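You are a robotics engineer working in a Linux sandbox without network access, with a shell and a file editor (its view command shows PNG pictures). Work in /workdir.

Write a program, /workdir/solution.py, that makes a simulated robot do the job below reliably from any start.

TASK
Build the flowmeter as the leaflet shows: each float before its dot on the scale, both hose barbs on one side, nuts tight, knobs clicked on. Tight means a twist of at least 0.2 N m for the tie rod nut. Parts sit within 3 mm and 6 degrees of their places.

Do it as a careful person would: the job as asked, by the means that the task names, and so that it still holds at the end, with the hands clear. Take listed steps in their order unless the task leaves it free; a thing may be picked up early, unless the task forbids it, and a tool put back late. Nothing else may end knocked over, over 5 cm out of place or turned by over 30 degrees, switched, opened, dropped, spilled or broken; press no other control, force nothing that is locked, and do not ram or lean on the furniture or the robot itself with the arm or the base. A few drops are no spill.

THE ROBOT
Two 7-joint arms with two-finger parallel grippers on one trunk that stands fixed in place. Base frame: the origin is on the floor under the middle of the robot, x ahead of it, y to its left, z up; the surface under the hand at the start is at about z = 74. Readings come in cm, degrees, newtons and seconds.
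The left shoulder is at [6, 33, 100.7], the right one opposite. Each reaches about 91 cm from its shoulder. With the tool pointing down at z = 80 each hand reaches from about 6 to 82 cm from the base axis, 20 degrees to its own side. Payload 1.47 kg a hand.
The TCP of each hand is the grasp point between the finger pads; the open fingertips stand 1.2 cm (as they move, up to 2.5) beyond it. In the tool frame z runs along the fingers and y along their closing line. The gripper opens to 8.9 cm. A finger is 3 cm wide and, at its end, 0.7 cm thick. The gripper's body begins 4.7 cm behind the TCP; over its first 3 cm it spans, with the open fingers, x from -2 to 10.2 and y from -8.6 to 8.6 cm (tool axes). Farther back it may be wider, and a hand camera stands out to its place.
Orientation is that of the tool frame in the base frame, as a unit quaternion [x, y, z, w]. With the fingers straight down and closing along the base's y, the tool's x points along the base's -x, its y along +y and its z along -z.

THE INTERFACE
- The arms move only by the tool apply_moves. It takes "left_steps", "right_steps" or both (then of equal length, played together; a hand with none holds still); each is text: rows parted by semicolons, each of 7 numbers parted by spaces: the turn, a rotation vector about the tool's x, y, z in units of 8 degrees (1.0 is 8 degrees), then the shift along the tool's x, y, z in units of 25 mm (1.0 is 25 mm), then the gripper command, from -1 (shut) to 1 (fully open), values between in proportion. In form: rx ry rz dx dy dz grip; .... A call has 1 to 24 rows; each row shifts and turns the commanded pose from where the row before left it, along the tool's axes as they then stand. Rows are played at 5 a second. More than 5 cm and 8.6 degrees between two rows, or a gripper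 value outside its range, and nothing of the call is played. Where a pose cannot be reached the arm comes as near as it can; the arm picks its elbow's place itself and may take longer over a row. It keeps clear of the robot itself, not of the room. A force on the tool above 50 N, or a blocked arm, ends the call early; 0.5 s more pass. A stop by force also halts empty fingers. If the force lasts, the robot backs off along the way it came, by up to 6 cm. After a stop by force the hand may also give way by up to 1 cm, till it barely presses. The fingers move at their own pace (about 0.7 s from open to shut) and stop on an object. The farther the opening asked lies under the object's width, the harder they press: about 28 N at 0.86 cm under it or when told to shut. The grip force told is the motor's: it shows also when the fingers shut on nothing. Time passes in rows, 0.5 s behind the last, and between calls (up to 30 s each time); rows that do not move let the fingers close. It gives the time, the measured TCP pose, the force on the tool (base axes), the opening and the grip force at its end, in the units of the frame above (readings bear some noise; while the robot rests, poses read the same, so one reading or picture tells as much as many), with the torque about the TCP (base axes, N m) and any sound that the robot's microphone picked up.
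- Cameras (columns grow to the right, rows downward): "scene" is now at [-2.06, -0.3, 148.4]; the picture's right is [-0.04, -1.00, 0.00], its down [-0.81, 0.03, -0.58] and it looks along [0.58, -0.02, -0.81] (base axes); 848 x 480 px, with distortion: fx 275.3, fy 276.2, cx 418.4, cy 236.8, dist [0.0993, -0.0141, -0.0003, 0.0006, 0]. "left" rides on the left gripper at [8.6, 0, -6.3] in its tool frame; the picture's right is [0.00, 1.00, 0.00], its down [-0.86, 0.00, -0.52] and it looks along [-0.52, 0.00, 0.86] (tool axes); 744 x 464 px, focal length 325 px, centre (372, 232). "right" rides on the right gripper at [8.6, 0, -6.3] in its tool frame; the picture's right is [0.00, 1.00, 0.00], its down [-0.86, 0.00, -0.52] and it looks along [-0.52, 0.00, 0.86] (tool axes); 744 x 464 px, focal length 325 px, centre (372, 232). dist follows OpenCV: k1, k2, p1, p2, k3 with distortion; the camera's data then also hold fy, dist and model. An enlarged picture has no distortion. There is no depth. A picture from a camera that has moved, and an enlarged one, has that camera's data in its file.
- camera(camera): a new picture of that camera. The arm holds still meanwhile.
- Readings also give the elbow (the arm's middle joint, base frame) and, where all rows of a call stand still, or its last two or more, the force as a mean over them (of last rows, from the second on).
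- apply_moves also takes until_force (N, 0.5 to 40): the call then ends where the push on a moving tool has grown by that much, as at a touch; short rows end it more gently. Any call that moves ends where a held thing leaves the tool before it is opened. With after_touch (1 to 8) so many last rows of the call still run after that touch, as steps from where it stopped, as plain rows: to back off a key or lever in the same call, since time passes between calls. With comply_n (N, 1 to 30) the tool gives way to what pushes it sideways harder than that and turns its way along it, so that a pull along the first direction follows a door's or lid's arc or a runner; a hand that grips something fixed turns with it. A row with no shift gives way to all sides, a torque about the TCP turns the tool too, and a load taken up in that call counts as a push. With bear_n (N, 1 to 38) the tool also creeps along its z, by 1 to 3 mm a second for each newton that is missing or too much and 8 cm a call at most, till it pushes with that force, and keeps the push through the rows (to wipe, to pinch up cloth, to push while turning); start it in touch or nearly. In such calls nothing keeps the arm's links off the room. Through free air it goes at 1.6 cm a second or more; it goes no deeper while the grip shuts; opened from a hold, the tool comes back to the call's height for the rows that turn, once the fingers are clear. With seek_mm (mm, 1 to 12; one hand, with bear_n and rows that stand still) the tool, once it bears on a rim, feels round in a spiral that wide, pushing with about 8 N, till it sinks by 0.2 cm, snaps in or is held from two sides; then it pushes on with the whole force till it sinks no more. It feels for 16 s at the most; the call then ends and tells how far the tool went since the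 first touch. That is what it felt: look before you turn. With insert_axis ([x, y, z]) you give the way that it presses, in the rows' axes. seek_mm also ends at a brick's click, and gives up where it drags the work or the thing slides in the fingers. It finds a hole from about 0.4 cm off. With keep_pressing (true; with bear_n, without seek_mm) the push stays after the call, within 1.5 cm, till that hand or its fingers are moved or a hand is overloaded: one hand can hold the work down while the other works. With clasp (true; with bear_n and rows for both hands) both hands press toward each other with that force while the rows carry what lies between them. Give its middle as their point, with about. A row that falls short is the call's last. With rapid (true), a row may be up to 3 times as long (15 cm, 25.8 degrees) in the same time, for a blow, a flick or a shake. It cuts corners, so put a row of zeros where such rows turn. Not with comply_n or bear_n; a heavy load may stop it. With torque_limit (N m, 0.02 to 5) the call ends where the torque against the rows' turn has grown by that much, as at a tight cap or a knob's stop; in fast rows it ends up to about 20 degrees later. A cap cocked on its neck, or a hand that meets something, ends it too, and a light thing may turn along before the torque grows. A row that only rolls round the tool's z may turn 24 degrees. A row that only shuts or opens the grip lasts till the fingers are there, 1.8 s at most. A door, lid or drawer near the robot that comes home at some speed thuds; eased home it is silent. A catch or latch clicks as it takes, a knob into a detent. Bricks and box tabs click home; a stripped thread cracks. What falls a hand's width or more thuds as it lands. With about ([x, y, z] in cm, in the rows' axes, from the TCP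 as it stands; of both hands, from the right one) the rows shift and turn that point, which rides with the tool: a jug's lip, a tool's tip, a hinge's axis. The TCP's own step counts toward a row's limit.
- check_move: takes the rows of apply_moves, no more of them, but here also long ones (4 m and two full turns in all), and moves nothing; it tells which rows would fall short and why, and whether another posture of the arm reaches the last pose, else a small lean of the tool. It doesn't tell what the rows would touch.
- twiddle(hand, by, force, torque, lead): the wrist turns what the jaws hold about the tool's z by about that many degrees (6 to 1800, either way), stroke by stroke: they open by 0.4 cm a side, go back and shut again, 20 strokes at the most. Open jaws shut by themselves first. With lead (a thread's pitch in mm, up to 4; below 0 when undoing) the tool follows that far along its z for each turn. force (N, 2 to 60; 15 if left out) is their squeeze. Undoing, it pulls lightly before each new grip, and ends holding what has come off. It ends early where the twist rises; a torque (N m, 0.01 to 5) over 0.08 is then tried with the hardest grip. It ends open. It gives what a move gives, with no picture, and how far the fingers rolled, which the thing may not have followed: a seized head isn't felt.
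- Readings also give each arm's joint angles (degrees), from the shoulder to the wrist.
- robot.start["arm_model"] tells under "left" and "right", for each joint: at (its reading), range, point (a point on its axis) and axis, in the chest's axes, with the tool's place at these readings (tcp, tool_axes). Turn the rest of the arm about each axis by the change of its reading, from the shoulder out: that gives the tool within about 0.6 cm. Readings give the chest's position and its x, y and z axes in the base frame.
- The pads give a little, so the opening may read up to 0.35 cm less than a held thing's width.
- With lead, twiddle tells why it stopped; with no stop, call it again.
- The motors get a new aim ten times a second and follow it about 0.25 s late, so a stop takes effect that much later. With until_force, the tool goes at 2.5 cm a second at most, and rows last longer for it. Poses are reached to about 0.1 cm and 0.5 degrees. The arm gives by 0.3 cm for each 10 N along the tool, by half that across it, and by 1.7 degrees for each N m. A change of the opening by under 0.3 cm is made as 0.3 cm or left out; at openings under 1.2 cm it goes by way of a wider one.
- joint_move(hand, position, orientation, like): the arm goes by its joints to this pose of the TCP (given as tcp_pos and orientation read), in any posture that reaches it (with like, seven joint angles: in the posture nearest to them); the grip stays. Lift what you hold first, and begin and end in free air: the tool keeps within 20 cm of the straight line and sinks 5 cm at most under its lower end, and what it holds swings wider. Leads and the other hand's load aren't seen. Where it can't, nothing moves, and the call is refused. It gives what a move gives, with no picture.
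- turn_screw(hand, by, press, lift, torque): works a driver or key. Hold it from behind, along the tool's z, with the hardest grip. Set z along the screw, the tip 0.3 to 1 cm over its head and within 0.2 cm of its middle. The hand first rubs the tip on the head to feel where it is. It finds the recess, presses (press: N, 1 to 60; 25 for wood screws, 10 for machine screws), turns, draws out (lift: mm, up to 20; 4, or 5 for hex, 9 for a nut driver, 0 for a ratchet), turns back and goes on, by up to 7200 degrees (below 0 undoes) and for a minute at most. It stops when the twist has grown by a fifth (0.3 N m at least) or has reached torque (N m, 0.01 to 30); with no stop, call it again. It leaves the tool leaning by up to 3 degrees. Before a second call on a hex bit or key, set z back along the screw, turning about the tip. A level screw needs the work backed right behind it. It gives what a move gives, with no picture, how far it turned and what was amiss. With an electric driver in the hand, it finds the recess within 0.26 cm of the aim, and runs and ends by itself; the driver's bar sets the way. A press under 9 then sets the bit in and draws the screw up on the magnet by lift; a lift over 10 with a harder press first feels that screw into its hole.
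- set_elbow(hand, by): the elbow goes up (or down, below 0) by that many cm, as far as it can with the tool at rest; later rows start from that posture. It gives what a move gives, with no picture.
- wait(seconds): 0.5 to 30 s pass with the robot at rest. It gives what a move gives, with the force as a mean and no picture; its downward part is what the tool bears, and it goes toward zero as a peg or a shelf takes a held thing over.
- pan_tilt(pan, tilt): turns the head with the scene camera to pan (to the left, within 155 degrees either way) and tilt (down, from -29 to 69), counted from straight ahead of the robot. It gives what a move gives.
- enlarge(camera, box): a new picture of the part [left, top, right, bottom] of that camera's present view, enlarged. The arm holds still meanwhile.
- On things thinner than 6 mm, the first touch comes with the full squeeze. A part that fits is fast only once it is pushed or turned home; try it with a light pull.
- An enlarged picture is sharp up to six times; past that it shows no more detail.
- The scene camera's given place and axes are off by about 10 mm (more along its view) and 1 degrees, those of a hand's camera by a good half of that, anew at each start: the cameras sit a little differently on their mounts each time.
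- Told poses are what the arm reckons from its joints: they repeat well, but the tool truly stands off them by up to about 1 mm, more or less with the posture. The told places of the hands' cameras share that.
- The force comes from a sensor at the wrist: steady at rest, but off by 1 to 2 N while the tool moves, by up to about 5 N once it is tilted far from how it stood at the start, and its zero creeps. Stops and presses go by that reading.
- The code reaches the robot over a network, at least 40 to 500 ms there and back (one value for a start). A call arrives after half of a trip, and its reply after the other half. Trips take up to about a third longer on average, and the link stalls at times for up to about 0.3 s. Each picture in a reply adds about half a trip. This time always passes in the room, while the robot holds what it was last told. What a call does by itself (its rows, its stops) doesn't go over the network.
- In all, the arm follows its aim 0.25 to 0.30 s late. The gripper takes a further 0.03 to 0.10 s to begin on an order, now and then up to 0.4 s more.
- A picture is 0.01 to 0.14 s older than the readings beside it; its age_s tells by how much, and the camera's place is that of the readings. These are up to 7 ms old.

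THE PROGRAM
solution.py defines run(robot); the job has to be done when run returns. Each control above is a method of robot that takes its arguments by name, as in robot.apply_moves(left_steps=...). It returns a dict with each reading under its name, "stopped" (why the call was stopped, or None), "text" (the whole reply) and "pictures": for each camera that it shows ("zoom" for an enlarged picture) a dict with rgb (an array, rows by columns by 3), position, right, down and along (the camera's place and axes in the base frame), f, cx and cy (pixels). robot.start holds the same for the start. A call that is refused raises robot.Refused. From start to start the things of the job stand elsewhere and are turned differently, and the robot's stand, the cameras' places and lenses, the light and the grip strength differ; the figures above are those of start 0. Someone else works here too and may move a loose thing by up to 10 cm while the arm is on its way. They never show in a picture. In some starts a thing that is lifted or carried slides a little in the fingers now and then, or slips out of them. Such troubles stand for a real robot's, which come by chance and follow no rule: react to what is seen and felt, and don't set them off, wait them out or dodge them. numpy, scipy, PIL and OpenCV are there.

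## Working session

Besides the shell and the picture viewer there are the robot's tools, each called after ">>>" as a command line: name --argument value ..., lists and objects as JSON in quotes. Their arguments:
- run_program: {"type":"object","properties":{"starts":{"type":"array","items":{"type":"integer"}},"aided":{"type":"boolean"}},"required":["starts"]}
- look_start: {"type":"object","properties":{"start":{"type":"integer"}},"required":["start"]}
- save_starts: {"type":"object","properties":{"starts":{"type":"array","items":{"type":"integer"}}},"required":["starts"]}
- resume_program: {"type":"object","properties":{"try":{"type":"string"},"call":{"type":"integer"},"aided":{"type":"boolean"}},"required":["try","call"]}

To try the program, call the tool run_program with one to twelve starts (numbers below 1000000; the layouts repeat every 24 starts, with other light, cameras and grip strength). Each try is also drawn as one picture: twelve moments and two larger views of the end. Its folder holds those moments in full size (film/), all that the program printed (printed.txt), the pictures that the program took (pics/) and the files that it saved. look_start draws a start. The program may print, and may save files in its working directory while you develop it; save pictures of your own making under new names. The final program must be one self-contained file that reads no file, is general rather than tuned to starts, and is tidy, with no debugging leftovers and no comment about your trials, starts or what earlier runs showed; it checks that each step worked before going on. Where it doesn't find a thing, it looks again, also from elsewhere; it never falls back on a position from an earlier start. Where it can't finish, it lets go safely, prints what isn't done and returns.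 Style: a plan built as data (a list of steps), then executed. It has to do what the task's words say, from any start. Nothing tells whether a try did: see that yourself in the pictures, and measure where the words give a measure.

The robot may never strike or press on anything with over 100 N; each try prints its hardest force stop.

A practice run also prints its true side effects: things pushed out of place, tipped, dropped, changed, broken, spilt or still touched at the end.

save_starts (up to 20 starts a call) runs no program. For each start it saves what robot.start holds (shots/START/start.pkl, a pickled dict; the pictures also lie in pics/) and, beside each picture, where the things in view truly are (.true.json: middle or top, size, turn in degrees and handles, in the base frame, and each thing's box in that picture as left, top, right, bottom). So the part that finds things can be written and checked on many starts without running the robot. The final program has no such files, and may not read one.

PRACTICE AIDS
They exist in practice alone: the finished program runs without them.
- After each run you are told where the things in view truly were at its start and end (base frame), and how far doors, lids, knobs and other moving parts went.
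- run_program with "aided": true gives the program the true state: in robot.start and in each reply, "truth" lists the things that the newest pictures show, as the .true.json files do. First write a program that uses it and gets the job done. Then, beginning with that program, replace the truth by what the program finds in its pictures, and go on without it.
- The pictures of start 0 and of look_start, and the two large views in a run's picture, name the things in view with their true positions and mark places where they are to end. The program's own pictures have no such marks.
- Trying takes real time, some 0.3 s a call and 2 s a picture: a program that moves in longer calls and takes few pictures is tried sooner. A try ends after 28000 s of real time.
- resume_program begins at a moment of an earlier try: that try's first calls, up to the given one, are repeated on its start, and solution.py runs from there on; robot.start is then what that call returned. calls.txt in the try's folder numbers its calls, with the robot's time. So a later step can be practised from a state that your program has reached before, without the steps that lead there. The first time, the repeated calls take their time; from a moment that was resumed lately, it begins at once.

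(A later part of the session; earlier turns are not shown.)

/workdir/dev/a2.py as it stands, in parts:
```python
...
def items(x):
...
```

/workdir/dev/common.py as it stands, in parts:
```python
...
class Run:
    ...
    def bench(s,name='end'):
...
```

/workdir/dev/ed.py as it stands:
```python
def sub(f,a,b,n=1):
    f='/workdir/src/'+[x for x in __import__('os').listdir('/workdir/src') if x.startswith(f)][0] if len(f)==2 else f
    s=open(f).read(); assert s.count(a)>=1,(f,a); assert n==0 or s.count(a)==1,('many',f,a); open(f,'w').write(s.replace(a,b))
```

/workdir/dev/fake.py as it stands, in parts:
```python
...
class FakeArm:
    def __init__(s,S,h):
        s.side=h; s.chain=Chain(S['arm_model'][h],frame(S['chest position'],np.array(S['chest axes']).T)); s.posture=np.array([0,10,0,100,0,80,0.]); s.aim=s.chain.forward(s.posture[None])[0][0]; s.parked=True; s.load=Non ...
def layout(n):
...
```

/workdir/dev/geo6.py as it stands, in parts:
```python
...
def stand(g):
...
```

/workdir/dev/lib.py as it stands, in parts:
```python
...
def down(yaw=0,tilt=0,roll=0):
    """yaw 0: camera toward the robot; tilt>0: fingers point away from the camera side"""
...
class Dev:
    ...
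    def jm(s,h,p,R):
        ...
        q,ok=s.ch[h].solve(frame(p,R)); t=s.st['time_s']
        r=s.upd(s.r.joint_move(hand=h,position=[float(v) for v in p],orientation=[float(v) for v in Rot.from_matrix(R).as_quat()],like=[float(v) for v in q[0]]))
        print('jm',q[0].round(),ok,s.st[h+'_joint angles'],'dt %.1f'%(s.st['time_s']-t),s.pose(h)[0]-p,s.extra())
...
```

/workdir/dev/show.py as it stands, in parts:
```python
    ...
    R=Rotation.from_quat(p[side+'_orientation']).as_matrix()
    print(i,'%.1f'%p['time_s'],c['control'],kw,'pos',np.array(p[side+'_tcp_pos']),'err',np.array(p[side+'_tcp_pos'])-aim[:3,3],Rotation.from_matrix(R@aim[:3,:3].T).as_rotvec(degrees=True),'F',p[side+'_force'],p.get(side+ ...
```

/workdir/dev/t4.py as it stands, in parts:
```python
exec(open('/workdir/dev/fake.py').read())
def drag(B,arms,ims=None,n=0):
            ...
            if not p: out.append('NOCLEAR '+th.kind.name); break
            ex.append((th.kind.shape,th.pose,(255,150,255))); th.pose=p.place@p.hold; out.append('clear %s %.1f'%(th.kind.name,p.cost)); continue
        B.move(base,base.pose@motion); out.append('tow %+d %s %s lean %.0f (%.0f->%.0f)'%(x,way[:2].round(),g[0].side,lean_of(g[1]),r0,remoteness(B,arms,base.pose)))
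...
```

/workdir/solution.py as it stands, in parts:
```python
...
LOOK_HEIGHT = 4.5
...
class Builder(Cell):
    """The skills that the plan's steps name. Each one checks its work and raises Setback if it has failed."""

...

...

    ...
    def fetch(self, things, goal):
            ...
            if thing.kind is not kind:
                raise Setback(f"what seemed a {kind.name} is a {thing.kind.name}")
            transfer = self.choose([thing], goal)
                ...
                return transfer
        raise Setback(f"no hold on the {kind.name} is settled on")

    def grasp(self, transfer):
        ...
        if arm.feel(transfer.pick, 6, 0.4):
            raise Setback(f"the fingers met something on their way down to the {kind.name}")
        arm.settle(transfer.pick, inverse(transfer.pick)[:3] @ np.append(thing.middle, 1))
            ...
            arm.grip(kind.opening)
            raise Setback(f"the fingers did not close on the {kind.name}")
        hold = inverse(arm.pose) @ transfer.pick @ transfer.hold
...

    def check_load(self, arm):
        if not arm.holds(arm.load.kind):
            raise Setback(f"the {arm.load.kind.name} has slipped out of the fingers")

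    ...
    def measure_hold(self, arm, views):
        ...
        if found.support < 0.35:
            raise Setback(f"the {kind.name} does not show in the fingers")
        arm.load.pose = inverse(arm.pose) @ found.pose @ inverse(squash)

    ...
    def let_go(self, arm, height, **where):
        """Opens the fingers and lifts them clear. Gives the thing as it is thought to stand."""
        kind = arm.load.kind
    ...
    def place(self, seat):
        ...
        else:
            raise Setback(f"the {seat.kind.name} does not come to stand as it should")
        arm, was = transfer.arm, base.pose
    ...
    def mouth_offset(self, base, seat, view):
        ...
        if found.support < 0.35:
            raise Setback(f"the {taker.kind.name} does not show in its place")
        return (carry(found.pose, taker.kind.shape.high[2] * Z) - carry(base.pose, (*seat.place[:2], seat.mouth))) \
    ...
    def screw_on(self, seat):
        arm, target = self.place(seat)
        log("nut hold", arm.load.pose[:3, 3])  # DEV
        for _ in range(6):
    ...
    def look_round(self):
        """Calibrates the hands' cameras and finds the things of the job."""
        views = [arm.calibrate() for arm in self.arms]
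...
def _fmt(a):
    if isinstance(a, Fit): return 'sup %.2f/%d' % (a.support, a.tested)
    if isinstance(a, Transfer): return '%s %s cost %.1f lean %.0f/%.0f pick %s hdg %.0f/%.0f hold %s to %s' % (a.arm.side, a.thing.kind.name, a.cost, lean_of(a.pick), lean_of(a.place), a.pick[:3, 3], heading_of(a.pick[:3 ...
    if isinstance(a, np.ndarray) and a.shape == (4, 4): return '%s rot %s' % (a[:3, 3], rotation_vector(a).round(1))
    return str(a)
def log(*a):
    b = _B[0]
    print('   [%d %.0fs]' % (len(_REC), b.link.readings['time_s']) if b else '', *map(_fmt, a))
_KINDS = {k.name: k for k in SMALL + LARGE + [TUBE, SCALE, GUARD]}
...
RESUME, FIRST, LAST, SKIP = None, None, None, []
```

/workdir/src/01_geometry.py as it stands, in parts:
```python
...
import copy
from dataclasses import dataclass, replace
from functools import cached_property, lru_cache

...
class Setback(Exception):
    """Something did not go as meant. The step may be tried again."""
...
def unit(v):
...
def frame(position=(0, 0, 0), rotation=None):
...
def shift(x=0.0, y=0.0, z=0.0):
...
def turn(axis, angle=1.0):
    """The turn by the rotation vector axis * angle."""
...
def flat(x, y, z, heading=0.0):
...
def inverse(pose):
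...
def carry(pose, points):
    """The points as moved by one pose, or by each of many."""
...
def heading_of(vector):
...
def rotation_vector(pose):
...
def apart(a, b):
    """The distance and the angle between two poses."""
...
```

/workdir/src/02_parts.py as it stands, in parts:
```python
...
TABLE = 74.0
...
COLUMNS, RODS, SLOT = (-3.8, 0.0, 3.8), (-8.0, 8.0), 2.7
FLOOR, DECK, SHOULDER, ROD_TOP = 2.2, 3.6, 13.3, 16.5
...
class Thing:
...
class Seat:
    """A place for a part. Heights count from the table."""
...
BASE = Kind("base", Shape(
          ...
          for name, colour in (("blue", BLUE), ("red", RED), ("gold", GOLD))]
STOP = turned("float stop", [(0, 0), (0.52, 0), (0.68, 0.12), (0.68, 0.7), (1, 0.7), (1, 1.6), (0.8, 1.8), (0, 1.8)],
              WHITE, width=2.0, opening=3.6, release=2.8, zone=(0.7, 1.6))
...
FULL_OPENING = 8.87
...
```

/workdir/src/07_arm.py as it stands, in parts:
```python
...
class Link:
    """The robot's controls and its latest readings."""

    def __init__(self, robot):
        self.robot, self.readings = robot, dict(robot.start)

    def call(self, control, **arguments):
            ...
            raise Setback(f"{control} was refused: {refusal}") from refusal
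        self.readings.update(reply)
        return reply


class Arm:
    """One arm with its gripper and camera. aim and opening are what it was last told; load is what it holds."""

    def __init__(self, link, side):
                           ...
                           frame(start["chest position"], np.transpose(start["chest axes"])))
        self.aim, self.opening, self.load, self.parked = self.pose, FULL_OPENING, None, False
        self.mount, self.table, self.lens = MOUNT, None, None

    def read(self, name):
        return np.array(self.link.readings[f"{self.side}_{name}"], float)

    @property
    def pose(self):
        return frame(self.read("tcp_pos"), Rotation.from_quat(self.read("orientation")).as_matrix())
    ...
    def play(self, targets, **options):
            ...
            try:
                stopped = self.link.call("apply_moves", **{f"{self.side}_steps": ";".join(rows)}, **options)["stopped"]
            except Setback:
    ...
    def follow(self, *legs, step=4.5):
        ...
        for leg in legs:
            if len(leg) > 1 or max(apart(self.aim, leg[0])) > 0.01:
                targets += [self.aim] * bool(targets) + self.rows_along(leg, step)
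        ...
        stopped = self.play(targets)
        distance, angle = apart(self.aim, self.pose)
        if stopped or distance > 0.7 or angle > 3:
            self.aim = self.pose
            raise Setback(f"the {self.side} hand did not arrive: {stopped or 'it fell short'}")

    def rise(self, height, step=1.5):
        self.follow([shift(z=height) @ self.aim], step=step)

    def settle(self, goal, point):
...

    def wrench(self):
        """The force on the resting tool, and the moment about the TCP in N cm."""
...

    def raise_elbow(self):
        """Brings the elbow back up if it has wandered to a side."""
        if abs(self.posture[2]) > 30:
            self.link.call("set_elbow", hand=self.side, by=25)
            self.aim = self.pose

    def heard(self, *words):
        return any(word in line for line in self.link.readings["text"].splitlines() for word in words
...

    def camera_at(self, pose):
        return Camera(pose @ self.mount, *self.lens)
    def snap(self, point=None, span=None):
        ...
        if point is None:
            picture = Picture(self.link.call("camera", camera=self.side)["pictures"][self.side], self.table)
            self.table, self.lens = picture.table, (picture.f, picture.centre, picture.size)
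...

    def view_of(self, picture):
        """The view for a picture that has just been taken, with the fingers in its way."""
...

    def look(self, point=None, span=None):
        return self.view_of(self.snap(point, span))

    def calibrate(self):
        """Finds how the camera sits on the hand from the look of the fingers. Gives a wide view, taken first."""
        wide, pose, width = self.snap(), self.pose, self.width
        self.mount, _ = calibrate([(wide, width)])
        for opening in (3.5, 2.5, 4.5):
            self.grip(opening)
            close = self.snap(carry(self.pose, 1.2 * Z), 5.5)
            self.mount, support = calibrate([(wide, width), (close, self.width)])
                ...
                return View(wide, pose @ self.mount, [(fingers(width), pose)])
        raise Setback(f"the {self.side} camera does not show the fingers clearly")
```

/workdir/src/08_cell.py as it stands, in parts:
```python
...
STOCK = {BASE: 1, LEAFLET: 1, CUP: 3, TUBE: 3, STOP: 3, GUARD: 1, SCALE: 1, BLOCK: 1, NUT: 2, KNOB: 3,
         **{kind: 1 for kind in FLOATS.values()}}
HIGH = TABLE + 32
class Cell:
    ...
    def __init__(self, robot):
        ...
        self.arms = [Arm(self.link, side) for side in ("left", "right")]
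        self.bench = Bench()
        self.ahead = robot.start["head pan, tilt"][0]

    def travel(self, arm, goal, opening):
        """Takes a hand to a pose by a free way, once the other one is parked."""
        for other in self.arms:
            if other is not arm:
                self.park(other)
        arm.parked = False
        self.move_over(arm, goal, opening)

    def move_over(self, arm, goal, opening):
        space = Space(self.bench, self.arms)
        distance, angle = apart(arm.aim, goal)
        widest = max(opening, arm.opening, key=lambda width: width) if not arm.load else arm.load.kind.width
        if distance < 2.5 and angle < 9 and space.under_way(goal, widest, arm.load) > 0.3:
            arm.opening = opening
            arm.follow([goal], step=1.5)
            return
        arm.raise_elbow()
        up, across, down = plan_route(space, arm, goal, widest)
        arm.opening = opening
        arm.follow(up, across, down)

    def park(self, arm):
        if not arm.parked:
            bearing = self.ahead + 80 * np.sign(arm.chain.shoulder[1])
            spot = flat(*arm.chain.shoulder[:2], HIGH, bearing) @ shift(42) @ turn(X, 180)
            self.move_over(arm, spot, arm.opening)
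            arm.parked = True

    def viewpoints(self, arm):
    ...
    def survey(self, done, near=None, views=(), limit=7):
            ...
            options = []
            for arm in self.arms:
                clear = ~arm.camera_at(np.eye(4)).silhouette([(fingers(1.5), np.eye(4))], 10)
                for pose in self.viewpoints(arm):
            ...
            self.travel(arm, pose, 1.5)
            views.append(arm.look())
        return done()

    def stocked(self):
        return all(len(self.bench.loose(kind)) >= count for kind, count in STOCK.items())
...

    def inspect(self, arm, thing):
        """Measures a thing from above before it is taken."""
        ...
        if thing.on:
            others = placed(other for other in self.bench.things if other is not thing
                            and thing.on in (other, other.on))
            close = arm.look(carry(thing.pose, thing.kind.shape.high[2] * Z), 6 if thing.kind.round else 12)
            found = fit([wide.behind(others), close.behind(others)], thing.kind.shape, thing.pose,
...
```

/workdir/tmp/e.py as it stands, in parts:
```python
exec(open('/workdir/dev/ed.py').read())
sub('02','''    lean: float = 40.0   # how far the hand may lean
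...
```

```bash
cd /workdir && python - <<'EOF'
exec(open('/workdir/dev/ed.py').read())
sub('07','''    """The robot's controls and its latest readings."""

    def __init__(self, robot):
        self.robot, self.readings = robot, dict(robot.start)
''','''    """The robot's controls, its latest readings and the sounds that it has heard."""

    def __init__(self, robot):
        self.robot, self.readings, self.sounds = robot, dict(robot.start), ""
''')
sub('07','''        self.readings.update(reply)
''','''        self.readings.update(reply)
        self.sounds += str(reply.get("heard", ""))
''')
sub('07','''    """One arm with its gripper and camera. aim and opening are what it was last told; load is what it holds."""
''','''    """One arm with its gripper and camera."""
''')
sub('07','''        self.aim, self.opening, self.load, self.parked = self.pose, FULL_OPENING, None, False
        self.mount, self.table, self.lens = MOUNT, None, None
''','''        self.mount, self.table, self.lens = MOUNT, None, None
        self.aim, self.opening = self.pose, FULL_OPENING  # what it was last told
        self.load = None   # the thing in the fingers, posed in the tool frame
        self.tries = 0     # how often the load has been taken to a seat
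        self.perch = None  # the height from which the hand went down to work
        self.parked = False
''')
sub('07','''            if len(leg) > 1 or max(apart(self.aim, leg[0])) > 0.01:''','''            if len(leg) > 1 or max(np.divide(apart(self.aim, leg[0]), (0.05, 0.3))) > 1:''')
sub('07','''        distance, angle = apart(self.aim, self.pose)
        if stopped or distance > 0.7 or angle > 3:
            self.aim = self.pose
            raise''','''        distance, angle = apart(self.aim, self.pose)
        self.aim = self.pose
        if stopped or distance > 0.7 or angle > 3:
            raise''')
sub('07','''    def rise(self, height, step=1.5):
        self.follow([shift(z=height) @ self.aim], step=step)
''','''    def rise(self, height):
        self.follow([shift(z=height) @ self.aim], step=0.6)

    def back_off(self):
        """Lifts the hand straight up to where it came down from."""
        perch, self.perch = self.perch, None
        if perch and perch > self.aim[2, 3]:
            self.rise(perch - self.aim[2, 3])
''')
s=open('src/07_arm.py').read()
a=s.index('    def wrench'); b=s.index('    def raise_elbow'); s=s[:a]+s[b:]
a=s.index('    def heard'); b=s.index('    def camera_at'); s=s[:a]+s[b:]
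a=s.index('    def view_of'); b=s.index('    def calibrate')
s=s[:a]+'''    def look(self, point=None, span=None):
        """A new view, with the fingers in its way."""
        picture = self.snap(point, span)
        return View(picture, self.pose @ self.mount, [(fingers(round(self.width, 2)), self.pose)])

    def held(self):
        """The load as a list of (shape, pose) pairs."""
        return [(self.load.kind.shape, self.pose @ self.load.pose)] if self.load else []

'''+s[b:]
open('src/07_arm.py','w').write(s)

s=open('src/08_cell.py').read()
s=s.replace('''         **{kind: 1 for kind in FLOATS.values()}}''','''         **{kind: 1 for kind in FLOATS}}''')
a=s.index('        self.bench = Bench()'); b=s.index('    def park')
s=s[:a]+'''        self.bench = Bench()
        self.planner = Planner(self.bench, self.arms)
        self.ahead = robot.start["head pan, tilt"][0]
        self.watch = None  # where the latest work was done

    def carriers(self):
        return [arm for arm in self.arms if arm.load]

    def travel(self, arm, goal, opening=None):
        """Takes a hand to a pose by a free way, once the other one is parked. An empty one gets that opening."""
        for other in self.arms:
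            if other is not arm:
                self.park(other)
        arm.parked, arm.perch = False, None
        self.move_over(arm, goal, arm.opening if arm.load or opening is None else opening)
        arm.perch = goal[2, 3]

    def move_over(self, arm, goal, opening):
        space = self.planner.space()
        distance, angle = apart(arm.aim, goal)
        widest = arm.load.kind.width if arm.load else max(opening, arm.opening)
        if distance < 2.5 and angle < 9 and space.under_way(goal, widest, arm.load) > 0.3:
            arm.opening = opening
            arm.follow([goal], step=1.5)
            return
        arm.raise_elbow()
        legs = plan_route(space, arm, goal, widest)
        arm.opening = opening
        arm.follow(*legs)

'''+s[b:]
s=s.replace('''            for arm in self.arms:
                clear = ~arm.camera_at''','''            for arm in self.carriers() or self.arms:
                clear = ~arm.camera_at''')
s=s.replace("views.append(arm.look())","views.append(arm.look().behind(arm.held()))")
a=s.index('    def stocked'); b=s.index('    def inspect')
s=s[:a]+'''    def accounted_for(self, kind):
        """Whether all things of a kind are known: loose, in a hand or built in."""
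        others = [thing for thing in self.bench.things if thing.seat] + [arm.load for arm in self.carriers()]
        return len(self.bench.loose(kind)) + sum(thing.kind is kind for thing in others) >= STOCK[kind]

    def stocked(self):
        return all(map(self.accounted_for, STOCK)) and bool(self.bench.dots)

    def need(self, kind):
        """The loose things of a kind, searched for if none is known."""
        if not self.bench.loose(kind) and not self.survey(lambda: bool(self.bench.loose(kind)), self.watch):
            raise Setback(f"no {kind.name} is to be found")
        return self.bench.loose(kind)

    def refit(self, thing, views, doubt=FLAT_DOUBT, pivot=None):
        """Measures a large thing anew in close views. If they do not show it there, it counts as lost."""
        others = [other for other in self.bench.things if thing not in (other, other.on)
                  and np.linalg.norm(other.middle - thing.middle) < 30]
        found = fit([view.behind(placed(others)) for view in views], self.bench.whole(thing), thing.pose, doubt,
                    (0, 0, 0.15, 0.25, 0.25, 0), pivot, tries=2)
        log("refit", thing.kind.name, found, inverse(thing.pose) @ found.pose)  # DEV
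        if found.support < 0.45 or found.tested < 100:
            thing.lost = True
            raise Setback(f"the {thing.kind.name} is not where it was")
        self.bench.move(thing, found.pose)

    def neighbours(self, thing):
        """What a thing stands on and what else stands there, as (shape, pose) pairs."""
        return placed(other for other in self.bench.things if other is not thing and thing.on in (other, other.on))

'''+s[b:]
s=s.replace('''            others = placed(other for other in self.bench.things if other is not thing
                            and thing.on in (other, other.on))
''','''            others = self.neighbours(thing)
''')
open('src/08_cell.py','w').write(s)
EOF
cat > src/09_skills.py <<'EOF'


# ---------------------------------------------------------------- taking, placing and fastening

SEARCH = ((0, 0), (0.12, 0), (-0.12, 0), (0, 0.12), (0, -0.12), (0.24, 0), (-0.24, 0))
NUT_PITCH_MM, NUT_TORQUE_NM = 1.25, 0.3


class Handler(Cell):
    """Takes things up and puts them down. Whatever goes wrong raises Setback."""

    def fetch(self, things, *planners):
        """Takes one of the things after a close look, by the first planner that finds a transfer. Gives that."""
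        def choose(things):
            for planner in planners:
                if transfers := list(filter(None, map(planner, things))):
                    return min(transfers, key=lambda transfer: transfer.cost)
            raise Setback(f"there is no way to move the {kind.name}")

        kind = things[0].kind
        transfer = choose(things)
        for _ in range(4):
            arm, looked_from, self.watch = transfer.arm, transfer.pick, transfer.thing.middle
            self.planner.shunned.append(transfer.pick)
            self.travel(arm, shift(z=LOOK_HEIGHT) @ transfer.pick, kind.opening)
            thing = self.inspect(arm, transfer.thing)
            self.planner.shunned.pop()
            if thing.kind is not kind:
                raise Setback(f"what seemed a {kind.name} is a {thing.kind.name}")
            transfer = choose([thing])
            log("plan", transfer)  # DEV
            distance, angle = apart(looked_from, transfer.pick)
            if transfer.arm is arm and distance < 2.5 and angle < 17:
                self.grasp(transfer)
                return transfer
        raise Setback(f"no hold on the {kind.name} is settled on")

    def close_on(self, arm, pose, kind):
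        """Comes straight down to a pose and shuts the fingers on a thing of that kind."""
        self.planner.shunned.append(pose)
        arm.follow([shift(z=arm.perch - pose[2, 3] - 1) @ pose], step=1.5)
        if arm.feel(pose, 6, 0.4):
            raise Setback(f"the fingers met something on their way down to the {kind.name}")
        arm.settle(pose, fingertip(kind.width) * Z)
        arm.grip(0.0)
        log("grip", kind.name, arm.width, arm.read("gripper_force"), arm.read("force"))  # DEV
        if not arm.holds(kind):
            arm.grip(kind.opening)
            raise Setback(f"the fingers did not close on the {kind.name}")

    def grasp(self, transfer):
        arm, kind = transfer.arm, transfer.thing.kind
        self.close_on(arm, transfer.pick, kind)
        origin = (inverse(arm.pose) @ transfer.pick @ transfer.hold)[:3, 3] * (1, 0, 1)
        arm.load, arm.tries = Thing(kind, frame(origin, transfer.hold[:3, :3])), 0
        self.bench.things.remove(transfer.thing)
        stopped = arm.feel(shift(z=LOOK_HEIGHT) @ arm.aim, 15, 0.5)
        self.check_load(arm)
        if stopped:
            self.let_go(arm).on = transfer.thing.on
            raise Setback(f"the {kind.name} does not come away")

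    def check_load(self, arm):
        if not arm.holds(arm.load.kind):
            raise Setback(f"the {arm.load.kind.name} has slipped out of the fingers")

    def measure_hold(self, arm, views):
        """Finds how the load sits in the fingers. A rubber cup is squashed there."""
        kind, rigid = arm.load.kind, arm.pose @ arm.load.pose
        squash = np.diag([1.01, (arm.width + 0.05) / (2 * CUP.shape.high[1]), 1, 1]) if kind is CUP else np.eye(4)
        views = [view.behind(placed(thing for thing in self.bench.things if thing.kind is BASE or thing.seat))
                 for view in views]
        pivot = frame(carry(arm.pose, (fingertip(kind.width) - 0.7) * Z), rigid[:3, :3])
        for doubt, tries, enough in (((0.3, 0, 0.3, 0, 4, 0), 3, 0.55), ((1, 0, 1.2, 0, 20, 0), 6, 0.35)):
            found = fit(views, kind.shape, rigid @ squash, doubt, (0, 0.05, 0, 0.7, 0, 0.3 * (not kind.round)), pivot,
                        tries)
            log("hold", kind.name, found, inverse(rigid @ squash) @ found.pose)  # DEV
            if found.support > enough:
                arm.load.pose = inverse(arm.pose) @ found.pose @ inverse(squash)
                return
        raise Setback(f"the {kind.name} does not show in the fingers")

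    def find_mouth(self, base, seat, view):
        """Where the mouth of the cup or tube at a seat is."""
        taker = next(thing for thing in self.bench.riders(base)
                     if thing.kind is seat.into and thing.seat and thing.seat.place[0] == seat.place[0])
        found = fit([view.behind(self.neighbours(taker))], taker.kind.shape, taker.pose, (0.3, 0.3, 0, 0, 0, 0))
        log("mouth", taker.kind.name, found, inverse(taker.pose) @ found.pose)  # DEV
        if found.support < 0.35:
            raise Setback(f"the {taker.kind.name} does not show in its place")
        return carry(found.pose, taker.kind.shape.high[2] * Z)

    def take_aim(self, arm, goal, target):
        """Holds the load just above its target and measures both. Gives the target as corrected."""
        kind, across = arm.load.kind, target[:3, 1]
        aside = 4.0 * (kind is BLOCK and goal.seat is not None)
        sideways = aside * across * np.sign(across @ (arm.chain.shoulder - target[:3, 3]))
        self.travel(arm, frame(sideways + goal.hover * Z) @ target @ inverse(arm.load.pose))
        self.check_load(arm)
        near_end = 0 if kind.round else (kind.shape.high[0] - 1) * np.sign(arm.load.pose[0, 0])
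        views = [arm.look(), arm.look(carry(arm.pose @ arm.load.pose, near_end * X) - sideways / 2, 7 + aside)]
        self.measure_hold(arm, views)
        if goal.seat:
            base, views = self.bench.one(BASE), [view.behind(arm.held()) for view in views]
            on_base = inverse(base.pose) @ target
            self.refit(base, views)
            target = base.pose @ on_base
            if goal.seat.into in (CUP, TUBE):
                target[:2, 3] = self.find_mouth(base, goal.seat, views[1])[:2]
        return target

    def insert(self, arm, goal, target):
        """Feels the load down to the target, giving way where it wedges. Tells whether it got there."""
        tip, tool = arm.load.pose[:3, 3], target @ inverse(arm.load.pose)
        if np.linalg.norm((tool - arm.aim)[:2, 3]) > 0.6:
            arm.follow([shift(z=goal.hover) @ tool], step=1.5)
        arm.settle(shift(z=goal.entry + 0.45) @ tool, tip)
        at_rest, height = arm.read("force"), carry(arm.pose, tip)[2] - target[2, 3]
        for _ in range(4):
            arm.feel(shift(z=-height - 0.3 * goal.firm) @ arm.aim, goal.push, 0.12)
            self.check_load(arm)
            height, push = carry(arm.pose, tip)[2] - target[2, 3], (arm.read("force") - at_rest) * (1, 1, 0)
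            log("  felt", carry(arm.pose, tip) - target[:3, 3], arm.read("force") - at_rest)  # DEV
            if height < goal.slack or height > goal.entry - 0.3 or np.linalg.norm(push) < 1:
                break
            arm.play([frame(0.07 * unit(push)) @ arm.aim])
        return height < goal.slack

    def deliver(self, arm, goal):
        """Lowers the load into its place at a goal, and keeps hold of it. Gives the pose that it was aimed at."""
        place = self.planner.placing(arm, goal)
        if place is None:
            raise Setback(f"there is no way to bring the {arm.load.kind.name} to its place")
        self.planner.shunned.append(place)
        target, self.watch = place @ arm.load.pose, place[:3, 3]
        for along, across in SEARCH:
            target = self.take_aim(arm, goal, target)
            if self.insert(arm, goal, frame(along * np.cross(place[:3, 1], Z) + across * place[:3, 1]) @ target):
                return target
            arm.back_off()
        raise Setback(f"the {arm.load.kind.name} does not go in")

    def let_go(self, arm):
        """Opens the fingers and lifts them clear. Gives the thing as it is thought to stand."""
        thing = Thing(arm.load.kind, arm.pose @ arm.load.pose)
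        arm.load = None
        self.bench.things.append(thing)
        arm.grip(thing.kind.release)
        arm.rise(3.0)
        return thing

    def set_down(self, arm, halt):
        self.deliver(arm, halt)
        thing = self.let_go(arm)
        thing.pose = shift(z=TABLE - carry(thing.pose, thing.kind.shape.cloud)[:, 2].min()) @ thing.pose

    def put_away(self, arm):
        """Sets the load down on a free spot, the way up that it is held."""
        held = Thing(arm.load.kind, arm.pose @ arm.load.pose)
        upright = frame(rotation=arm.load.pose[:3, :3])
        for halt in self.planner.halts(held, stance_of(FINGERS_DOWN @ upright), held.middle):
            if self.planner.placing(arm, halt) is not None:
                return self.set_down(arm, halt)
        raise Setback(f"there is no room to put down the {held.kind.name}")

    def recover(self):
        """Gets the hands clear after a setback, and looks for whatever has gone missing."""
        for arm in self.arms:
            if arm.load and not arm.holds(arm.load.kind):
                arm.load, self.watch = None, arm.pose[:3, 3]
            arm.back_off()
        self.survey(self.stocked, self.watch)
        for arm in self.carriers():
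            if arm.tries != 1 and arm.load.kind not in (SCALE, GUARD):
                self.put_away(arm)

    def give_up(self):
        """Frees the hands and parks them, as far as that can be done."""
        for arm in self.arms:
            with suppress(Setback):
                arm.back_off()
                if arm.load and arm.holds(arm.load.kind):
                    self.put_away(arm)
            with suppress(Setback):
                if arm.load:
                    arm.feel(shift(z=TABLE - arm.aim[2, 3]) @ arm.aim, 3, 0.4)
                    self.let_go(arm)
                self.park(arm)


class Builder(Handler):
    """The skills that the plan's steps name. Each one checks its work and raises Setback if it has failed."""

    def look_round(self):
        """Calibrates the hands' cameras and finds the things of the job."""
        views = [arm.calibrate() for arm in self.arms if arm.mount is MOUNT]
        self.survey(self.stocked, views=views)
        self.need(BASE)

    def draw_near(self):
        """Draws the base within easy reach by its tie rods, first moving aside whatever is in the way."""
        for _ in range(14):
            base, = self.need(BASE)
            course = self.planner.course(base)
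            if course is None:
                break
            if course.in_the_way:
                clearing = partial(self.planner.clearing, toward=base.middle, keep_out=course.ground)
                transfer = self.fetch(course.in_the_way[:1], clearing)
                self.set_down(transfer.arm, transfer.goal)
            else:
                self.tow(base, course)

    def tow(self, base, course):
        arm, rod, on_base, self.watch = course.arm, course.rod * X, inverse(base.pose) @ course.grip, base.middle
        log("tow", course.rod, course.bearing, course.length, arm.side, lean_of(course.grip))  # DEV
        self.travel(arm, shift(z=ROD_LOOK_HEIGHT) @ course.grip, ROD.opening)
        self.refit(base, [arm.look()])
        self.close_on(arm, base.pose @ on_base, ROD)
        start = arm.pose
        way = carry(base.pose @ tow(course.rod, course.bearing, course.length), rod) - carry(base.pose, rod)
        try:
            stopped = arm.feel(frame(way) @ arm.aim, 25, 0.45)
        finally:
            self.bench.move(base, base.pose @ tow(course.rod, course.bearing, apart(start, arm.pose)[0]))
            arm.grip(ROD.release)
        arm.back_off()
        self.refit(base, [arm.look()], (0.8, 0.8, 0, 0, 0, 12), base.pose @ frame(rod))
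        if stopped:
            raise Setback("the base met something on its way")

    def place(self, seat):
        """Puts a part into its seat, fetching it unless a hand still holds it. Gives the arm and the part's aim."""
        for _ in range(5):
            base, = self.need(BASE)
            goal = seat_goal(seat, base.pose)
            for arm in self.carriers():
                arm.tries += 1
                return arm, self.deliver(arm, goal)
            things = self.need(seat.kind)
            transfer = self.fetch([thing for thing in things if thing.on is base] or things,
                                  partial(self.planner.transfer, goal=goal), partial(self.planner.detour, goal=goal))
            if transfer.goal is not goal:
                self.set_down(transfer.arm, transfer.goal)
        raise Setback(f"the {seat.kind.name} does not come to stand as it should")

    def sight_part(self, arm, thing, seated):
        """Looks for a part at its seat. Tells whether it is in it, and gives its pose if it shows elsewhere nearby."""
        kind = thing.kind
        middle = carry(seated, (kind.shape.middle if kind in FLOATS else kind.shape.high)[2] * Z)
        view = arm.look(middle, 7) if kind.round else arm.look()
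        if kind in FLOATS:
            share = (view.lookup(view.picture.colours, carry(seated, kind.shape.cloud)) == kind.colour).mean()
            log("float", share)  # DEV
            return share > 0.2, None
        view, yaw = view.behind(self.neighbours(thing)), 0.5 * (not kind.round)
        near = fit([view], kind.shape, seated, (0.15, 0.15, 0.15, 0, 0, 0), (0, 0, 0, 1.5, 1.5, yaw), seated)
        best = near
        if near.support < 0.7:
            wide = fit([view], kind.shape, seated @ shift(z=0.7), (0.6, 0.6, 0.8, 6, 6, 0), (0,) * 5 + (yaw,), seated, 5)
            log("wide", kind.name, wide, inverse(seated) @ wide.pose)  # DEV
            best = wide if wide.support > near.support + 0.15 else near
        log("verify", kind.name, near, inverse(seated) @ near.pose)  # DEV
        distance, angle = apart(seated, best.pose)
        return best.support > 0.4 and distance < 0.35 and angle < 5, best.pose if best.support > 0.55 else None

    def confirm(self, arm, thing, seat):
        """Checks that a part sits in its seat, from other sides too if need be, and books it as built in."""
        base = thing.on = self.bench.one(BASE)
        spin = heading_of(base.pose[:3, :3].T @ thing.pose[:3, 0]) if thing.kind.round else 0
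        for look in range(3):
            if look:
                self.travel(arm, self.planner.lookout(arm, carry(base.pose, seat.place) + thing.kind.shape.high[2] * Z))
                self.refit(base, [arm.look()])
            seated = base.pose @ flat(*seat.place, spin)
            sits, pose = self.sight_part(arm, thing, seated)
            if sits:
                break
        else:
            if pose is not None:
                thing.pose = pose
                raise Setback(f"the {thing.kind.name} does not sit right")
            self.bench.things.remove(thing)
            if self.survey(partial(self.accounted_for, thing.kind), base.middle, limit=4):
                raise Setback(f"the {thing.kind.name} has fallen off")
            print(f"The {thing.kind.name} was felt to go in, but it does not show clearly.")
            self.bench.things.append(thing)
        thing.pose, thing.seat = base.pose @ flat(*seat.place, spin), seat

    def install(self, seat):
        arm, _ = self.place(seat)
        self.confirm(arm, self.let_go(arm), seat)

    def drop_float(self, seat):
        """Installs the float that has the colour of the scale's dot behind that tube."""
        if not self.survey(lambda: bool(self.bench.dots), self.need(SCALE)[0].middle):
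            raise Setback("the dots on the scale cannot be read")
        self.install(replace(seat, kind=self.bench.dots[seat.place[0]]))

    def screw_on(self, seat):
        """Starts a nut on its rod, centres the hand on the rod, and turns until the twist has risen."""
        arm, target = self.place(seat)
        nut, arm.load, stopped = arm.load, None, None
        log("nut hold", nut.pose)  # DEV
        for angle in (240, 1440, 1440, 1440, 1440, 1440):
            stopped = self.link.call("twiddle", hand=arm.side, by=angle, force=20, torque=NUT_TORQUE_NM,
                                     lead=NUT_PITCH_MM)["stopped"]
            arm.aim, arm.opening = arm.pose, arm.width
            log("twiddle", extra(self.link.readings), (arm.pose @ nut.pose - target)[:3, 3], arm.pose[:2, 3] - target[:2, 3])  # DEV
            if stopped or (arm.pose @ nut.pose)[2, 3] < target[2, 3] - seat.drop - 0.5:
                break
            arm.follow([flat(*target[:2, 3], arm.aim[2, 3], heading_of(arm.aim[:3, 0])) @ turn(X, 180)])
        arm.load = nut
        thing = self.let_go(arm)
        self.confirm(arm, thing, seat)
        if "twist" not in (stopped or ""):
            thing.seat = None
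            raise Setback("the nut has not become tight")

    def click_on(self, seat):
        """Sets a knob on its stem and presses it with the shut fingers until it is heard to snap on."""
        self.link.sounds = ""
        arm, target = self.place(seat)
        thing = self.let_go(arm)
        on_top = frame(carry(target, KNOB.shape.high[2] * Z), arm.aim[:3, :3]) @ shift(z=-fingertip(0))
        arm.grip(0.0)
        for force in (32, 38):
            arm.follow([shift(z=0.7) @ on_top], step=1.0)
            arm.feel(shift(z=-1.8) @ on_top, force, 0.12)
            log("press", extra(self.link.readings)[:1], arm.pose[:3, 3] - on_top[:3, 3], arm.read("force"))  # DEV
            if clicked := "snap" in self.link.sounds or "click" in self.link.sounds:
                break
        arm.follow([shift(z=2.0) @ on_top], step=1.0)
        arm.grip(KNOB.release)
        self.confirm(arm, thing, seat)
        if not clicked:
            thing.seat = None
            raise Setback("the knob has not clicked on")

    def stand_back(self):
        for arm in self.arms:
            self.park(arm)
EOF
cat > src/10_plan.py <<'EOF'


# ---------------------------------------------------------------- the plan

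@dataclass
class Step:
    name: str
    skill: callable
    seat: Seat = None


ATTEMPTS = 6
PLAN = [
    Step("look round", Builder.look_round),
    Step("base within reach", Builder.draw_near),
    *(Step(f"seal cup {n}", Builder.install, Seat(CUP, (x, 0, FLOOR), DECK, DECK, drop=0.35, firm=False))
      for n, x in enumerate(COLUMNS, 1)),
    *(Step(f"flow tube {n}", Builder.install, Seat(TUBE, (x, 0, 2.6), 4.5, 4.5, into=CUP, lean=40))
      for n, x in enumerate(COLUMNS, 1)),
    *(Step(f"float {n}", Builder.drop_float, Seat(None, (x, 0, 5.2), 13.1, 13.1, 1.15, TUBE, 7.3, firm=False, push=5))
      for n, x in enumerate(COLUMNS, 1)),
    *(Step(f"float stop {n}", Builder.install, Seat(STOP, (x, 0, 12.4), 13.1, 13.1, 1.15, TUBE))
      for n, x in enumerate(COLUMNS, 1)),
    Step("tube guard", Builder.install, Seat(GUARD, (0, -SLOT, FLOOR), DECK, DECK, lean=50, push=4)),
    Step("scale plate", Builder.install, Seat(SCALE, (0, SLOT, FLOOR), DECK, DECK, lean=50, push=4)),
    Step("valve block", Builder.install, Seat(BLOCK, (0, 0, SHOULDER), ROD_TOP, SHOULDER, lean=40, push=6)),
    *(Step(f"nut {n}", Builder.screw_on, Seat(NUT, (x, 0, 15.7), ROD_TOP, ROD_TOP, drop=0.7, lean=1, push=4))
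      for n, x in enumerate(RODS, 1)),
    *(Step(f"knob {n}", Builder.click_on, Seat(KNOB, (x, 0, 16.15), 17.1, 16.5, into=BLOCK, drop=0.35, lean=1))
      for n, x in enumerate(COLUMNS, 1)),
    Step("stand back", Builder.stand_back),
]


def carry_out(builder, step):
    """Does a step, and begins it anew after each setback. Tells whether it is done."""
    builder.planner.shunned = []
    mark(builder, step)  # DEV
    for attempt in range(ATTEMPTS):
        try:
            if attempt:
                builder.recover()
            step.skill(builder, *([step.seat] if step.seat else []))
            return True
        except Setback as setback:
            print(f"{step.name}: {setback}")
    return False


def run(robot):
    builder = Builder(robot)
    steps = begin(builder, PLAN)  # DEV
    for number, step in enumerate(steps):
        if not carry_out(builder, step):
            builder.give_up()
            print("Not done:", ", ".join(step.name for step in PLAN[number:]))
            return
    print("The flowmeter is built.")
EOF
python - <<'EOF'
exec(open('/workdir/dev/ed.py').read())
sub('01','''from dataclasses import dataclass, replace
from functools import cached_property, lru_cache''','''from contextlib import suppress
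from dataclasses import dataclass, replace
from functools import cached_property, lru_cache, partial''')
sub('07','''        wide, pose, width = self.snap(), self.pose, self.width
        self.mount, _ = calibrate([(wide, width)])
''','''        wide, pose, width = self.snap(), self.pose, self.width
        self.mount, _ = calibrate([(wide, width)])
''')
sub('07','''        raise Setback(f"the {self.side} camera does not''','''        self.mount = MOUNT
        raise Setback(f"the {self.side} camera does not''')
EOF
cat > dev/hooks.py <<'EOF'


# DEV hooks
import pickle, base64, zlib, time, builtins, traceback
np.set_printoptions(precision=2, suppress=True, linewidth=200)
_B = [None]; _REC = []; _LOG = []; _LOGGING = [False]
def extra(reply):
    return [l[:120] for l in reply['text'].split('\n') if l and not l.startswith(('left', 'right', 'time_s', 'chest', 'head pan'))]
def _fmt(a):
    if isinstance(a, Fit): return 'sup %.2f/%d' % (a.support, a.tested)
    if isinstance(a, Transfer): return '%s %s cost %.1f lean %.0f/%.0f pick %s hdg %.0f/%.0f hold %s to %s' % (a.arm.side, a.thing.kind.name, a.cost, lean_of(a.pick), lean_of(a.place), a.pick[:3, 3], heading_of(a.pick[:3, 0]), heading_of(a.place[:3, 0]), a.hold[:3, 3], a.place[:3, 3])
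    if isinstance(a, np.ndarray) and a.shape == (4, 4): return '%s rot %s' % (a[:3, 3], rotation_vector(a).round(1))
    return str(a)
def _stamp():
    return '[%d %.0fs]' % (len(_REC), _B[0].link.readings['time_s']) if _B[0] else ''
def log(*a):
    line = ' '.join(['  ', _stamp(), *map(_fmt, a)])
    _LOG.append(line)
    if _LOGGING[0]: builtins.print(line)
def print(*a, **k):
    if _B[0]:
        _LOG.append('!! ' + _stamp() + ' ' + ' '.join(map(str, a))); a = (_stamp(), *a)
    builtins.print(*a, **k)
_KINDS = {k.name: k for k in SMALL + LARGE + [TUBE, SCALE, GUARD]}
def _dump(b, full=True):
    T = b.bench.things; seats = [s.seat for s in PLAN]
    ix = lambda t: next((k for k, o in enumerate(T) if o is t), None)
    return dict(calls=len(_REC), things=[(t.kind.name, t.pose.copy(), ix(t.on), next((k for k, s in enumerate(seats) if s and s.place == t.seat.place), None) if t.seat else None, t.lost) for t in T],
                bare=np.packbits(b.bench.bare) if full else None, rim=b.bench.rim, dots={x: k.name for x, k in b.bench.dots.items()}, ahead=b.ahead,
                loads=[a.load and (a.load.kind.name, a.load.pose.copy()) for a in b.arms],
                arms=[dict(aim=a.aim, opening=a.opening, parked=a.parked, mount=a.mount, table=a.table, lens=a.lens) for a in b.arms])
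def _load(b, d):
    T = [Thing(_KINDS[n], p, None, None if s is None else PLAN[s].seat, l) for n, p, o, s, l in d['things']]
    for t, e in zip(T, d['things']): t.on = None if e[2] is None else T[e[2]]
    b.bench.things = T; b.bench.rim = d['rim']; b.bench.dots = {x: _KINDS[n] for x, n in d.get('dots', {}).items()}; b.ahead = d['ahead']; b.watch = None
    if d['bare'] is not None: b.bench.bare = np.unpackbits(d['bare'])[:len(GROUND)] > 0
    for a, e in zip(b.arms, d['arms']): a.__dict__.update(e)
_STATES = {}
def mark(b, step):
    _STATES[step.name] = _dump(b)
    _LOG.append('== %s  call %d  t %.0f cpu %.0f' % (step.name, len(_REC), b.link.readings['time_s'], time.process_time()))
_call = Link.call
def _rec_call(self, control, **kw):
    r = _call(self, control, **kw)
    e = {k: v for k, v in r.items() if k not in ('pictures', 'arm_model')}
    e['pictures'] = {c: {**{k: v for k, v in p.items() if k != 'rgb'}, 'sum': int(np.asarray(p['rgb'], np.int64).sum())} for c, p in r.get('pictures', {}).items()}
    _REC.append(dict(control=control, kw=kw, reply=e, aims=[a.aim for a in _B[0].arms], state=_dump(_B[0], False) if control in ('camera', 'enlarge') else None))
    x = [l for l in extra(r) if control in ('apply_moves', 'set_elbow', 'joint_move') and 'changed by as much' not in l]
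    if x: log('  robot:', x)
    return r
Link.call = _rec_call
def begin(b, plan):
    _B[0] = b
    if RESUME:
        d = pickle.loads(zlib.decompress(base64.b64decode(RESUME))); _load(b, d)
    names = [s.name for s in plan]
    return [s for s in plan[names.index(FIRST) if FIRST else 0:names.index(LAST) + 1 if LAST else None] if not any(s.name.startswith(k) for k in SKIP)]
_run = run
def run(robot):
    t = time.process_time()
    try:
        _run(robot)
    except Exception:
        print(traceback.format_exc()[-900:])
    finally:
        b = _B[0]; _STATES['end'] = _dump(b)
        print('END cpu %.0f' % (time.process_time() - t))
        start = {k: v for k, v in robot.start.items() if k != 'pictures'}
        open('log.txt', 'w').write('\n'.join(_LOG) + '\n')
        pickle.dump(dict(start=start, calls=_REC, states=_STATES, opts=(RESUME, FIRST, LAST, SKIP)), open('rec.pkl', 'wb'))
EOF
cat > dev/t3.py <<'EOF'
exec(open('/workdir/dev/fake.py').read())
def drag(B,arms,P):
    base=B.one(BASE); out=[]
    for _ in range(14):
        r0=P.remoteness(base.pose); c=P.course(base)
        if not c: break
        if c.in_the_way:
            th=c.in_the_way[0]; p=P.clearing(th,base.middle,c.ground)
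            if not p: out.append('NOCLEAR '+th.kind.name); break
            th.pose=p.place@p.hold; out.append('clear %s'%th.kind.name.split()[-1]); continue
        B.move(base,base.pose@tow(c.rod,c.bearing,c.length)); out.append('tow %d %s%.0f (%.0f->%.0f)'%(c.length,c.arm.side[0],lean_of(c.grip),r0,P.remoteness(base.pose)))
    return out
nodrag='nodrag' in sys.argv; lim=0 if 'all' in sys.argv else 4
for n in [int(a) for a in sys.argv[1:] if a.isdigit()]:
    B,arms=layout(n); P=Planner(B,arms); base=B.one(BASE); t0=time.time(); out=[] if nodrag else drag(B,arms,P)
    for step in PLAN:
        s=step.seat
        if not s: continue
        if not s.kind: s=replace(s,kind=FLOATS[COLUMNS.index(s.place[0])])
        g=seat_goal(s,base.pose); c=B.loose(s.kind)
        if not c: out.append(s.kind.name[:4]+':missing'); B.things.append(Thing(s.kind,base.pose@shift(*s.place),base,s)); continue
        ps=[p for p in(P.transfer(t,g) for t in c) if p]; tag=''
        if ps: p=min(ps,key=lambda p:p.cost); th=p.thing
        else:
            th=c[0]; p=None
            for k in range(3):
                t=time.time(); d=P.detour(th,g)
                if not d: break
                tag+='[%s %.0f/%.0f %.1f %.0fs]'%(d.arm.side[0],lean_of(d.pick),lean_of(d.place),d.cost,time.time()-t); th.pose=shift(z=-.7*(not d.goal.firm))@d.place@d.hold; p=P.transfer(th,g)
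                if p: break
        rt=''
        if p:
            a=p.arm; a.aim=shift(z=LOOK_HEIGHT)@p.pick; a.posture=a.chain.solve(a.aim)[0][0]; a.load=Thing(s.kind,p.hold)
            try: r=plan_route(P.space(th),a,shift(z=g.hover)@p.place,s.kind.width)
            except Setback: rt='NOROUTE'
            a.load=None
        if not p or tag or rt or p.cost>lim: out.append(step.name.replace('float stop','stop')+':'+tag+('%s %.0f/%.0f %.1f %s'%(p.arm.side[0],lean_of(p.pick),lean_of(p.place),p.cost,rt) if p else 'FAIL'))
        th.pose=base.pose@shift(*s.place); th.on=base; th.seat=s
    print(n,'%.0fs'%(time.time()-t0),' | '.join(out),flush=True)
EOF
export OMP_NUM_THREADS=1 OPENBLAS_NUM_THREADS=1; (python dev/t3.py $(seq 0 2 22) > tmp/a.txt 2>&1 &  python dev/t3.py $(seq 1 2 23) > tmp/b.txt 2>&1; wait); sort -n tmp/a.txt tmp/b.txt
```

```text
0 25s seal cup 1:r 23/23 6.2  | seal cup 3:r 30/30 8.1  | float 1:FAIL | tube guard:r 0/0 4.3 
1 14s seal cup 1:r 23/23 6.3  | seal cup 3:l 23/23 7.1  | tube guard:r 0/0 4.4  | nut:missing | knob:missing
2 19s tow 8 l15 (88->3) | seal cup 1:l 23/23 6.1  | seal cup 3:[r 8/8 4.9 1s]l 23/23 7.2  | tube guard:r 0/0 4.3 
3 13s seal cup 1:l 23/23 6.3  | seal cup 3:r 23/23 7.4  | tube guard:r 0/0 4.1  | nut:missing | knob:missing | knob:missing
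4 17s clear block | tow 10 r23 (295->134) | tow 8 l15 (134->0) | seal cup 1:r 23/23 6.4  | seal cup 3:r 30/30 8.9  | stop 3:l 22/22 6.3  | tube guard:r 0/0 4.7  | scale plate:r 0/0 4.7  | nut 2:[r 30/30 6.2 0s]l 0/0 1.3  | knob 3:[r 15/15 3.5 0s]l 0/0 1.2 
5 11s seal cup 1:l 23/23 6.2  | seal cup 3:r 23/23 7.5  | tube guard:l 0/0 4.1 
6 13s seal cup 1:r 23/23 6.3  | seal cup 3:r 23/23 7.6  | tube guard:r 0/0 4.4  | nut:missing
7 20s clear nut | clear cup | tow 12 r23 (484->102) | tow 2 r15 (102->87) | tow 8 l23 (87->2) | seal cup 1:r 23/23 6.5  | seal cup 2:r 7/8 4.2  | seal cup 3:r 30/30 8.3  | flow tube 3:l 0/0 4.2  | stop 3:l 23/23 4.6  | tube guard:r 0/0 4.3  | knob 3:[r 15/15 4.4 0s]r 0/0 1.7 
8 14s seal cup 1:r 23/23 6.4  | seal cup 3:l 30/30 7.6  | tube guard:r 0/0 4.3  | scale plate:r 0/0 4.5  | nut 2:[r 30/30 6.9 0s]r 0/0 1.7  | knob 3:[r 15/15 2.7 0s]r 0/0 1.9 
9 20s clear cup | tow 4 r23 (25->16) | tow 6 r23 (16->0) | seal cup 1:r 23/23 6.3  | seal cup 3:r 23/23 7.2  | stop 1:l 22/23 4.7  | stop 3:r 22/23 5.3  | tube guard:r 0/0 4.5  | scale plate:r 0/0 5.3 
10 12s seal cup 1:r 23/23 6.3  | seal cup 3:r 23/23 7.4  | flow tube 3:l 0/0 4.1  | stop 2:l 8/7 4.1  | stop 3:l 23/22 5.7  | tube guard:r 0/0 4.3  | valve block:r 38/38 10.0  | knob 3:[r 22/22 4.3 0s]r 0/0 1.1 
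11 21s clear block | tow 14 l23 (172->0) | seal cup 1:l 23/23 6.5  | seal cup 3:r 30/30 7.7  | stop 3:l 7/7 4.4  | tube guard:r 0/0 4.2  | nut 2:[r 0/0 1.6 0s]l 0/0 1.7  | knob 2:[r 15/15 4.5 0s]l 0/0 1.2  | knob 3:[r 15/15 4.2 0s]l 0/0 1.2 
12 21s clear float | clear cup | tow 14 r23 (144->14) | tow 2 l23 (14->4) | seal cup 1:r 23/23 6.3  | seal cup 3:r 23/23 7.2  | tube guard:r 0/0 4.7  | scale plate:r 0/0 4.7  | nut 2:r 0/0 6.0  | knob 3:[r 30/30 6.1 0s]r 0/0 1.8 
13 17s tow 8 r15 (42->0) | seal cup 1:r 23/23 6.4  | seal cup 3:r 23/23 7.1  | stop 3:l 7/7 4.2  | tube guard:r 0/0 4.2 
14 17s clear float | tow 4 r38 (273->473) | tow 18 r23 (473->1) | seal cup 1:r 23/23 6.2  | seal cup 3:r 30/30 9.0  | stop 2:r 8/8 4.0  | stop 3:l 23/22 4.7  | tube guard:r 0/0 5.5  | scale plate:r 5/0 7.7  | knob 2:[r 8/8 2.3 0s]r 0/0 1.7  | knob 3:[r 8/8 2.3 0s]r 0/0 1.1 
15 12s seal cup 1:r 23/23 6.5  | seal cup 2:r 8/8 4.1  | seal cup 3:r 23/23 7.5  | tube guard:r 0/0 4.3  | nut:missing | knob:missing
16 10s seal cup 1:r 23/23 6.4  | seal cup 3:r 23/23 7.1  | flow tube 3:r 22/22 5.4  | tube guard:r 0/0 4.3  | valve block:r 38/38 10.8  | knob:missing
17 22s seal cup 1:l 23/23 6.5  | seal cup 3:r 23/23 7.3  | stop 3:[r 60/30 7.8 1s]FAIL | tube guard:r 0/0 4.1 
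18 15s tow 4 l23 (10->0) | seal cup 1:r 23/23 6.4  | seal cup 3:r 23/23 7.5  | float 1:l 23/22 5.3  | tube guard:r 0/0 5.9  | scale plate:r 9/7 8.8  | valve block:l 23/22 6.1  | knob 3:[l 22/22 4.3 0s]l 0/0 2.2 
19 15s seal cup 1:l 23/23 6.3  | seal cup 3:r 23/23 7.0  | tube guard:r 0/0 4.3  | valve block:r 23/23 5.4  | knob:missing
20 10s seal cup 1:r 23/23 6.5  | seal:missing | tube guard:r 0/0 4.3  | knob:missing
21 26s clear block | clear cup | tow 20 l30 (1468->205) | clear cup | clear stop | tow 14 r23 (205->95) | tow 14 r23 (95->0) | seal cup 1:r 23/23 6.5  | seal cup 3:r 23/23 7.2  | flow tube 3:l 7/8 5.4  | tube guard:r 0/0 6.1  | scale plate:FAIL
22 17s clear block | tow 18 r23 (183->1) | seal cup 1:r 23/23 6.1  | seal cup 3:r 23/23 7.5  | flow tube 3:l 0/0 4.0  | stop 1:l 22/22 4.4  | stop 2:l 23/22 4.9  | stop 3:l 22/22 5.3  | tube guard:r 0/0 4.4  | scale plate:r 0/0 5.3 
23 13s seal cup 1:r 23/23 6.1  | seal cup 3:r 23/23 7.4  | flow tube 3:l 22/22 5.1  | stop 3:l 22/22 5.0  | tube guard:r 0/0 4.3 
```

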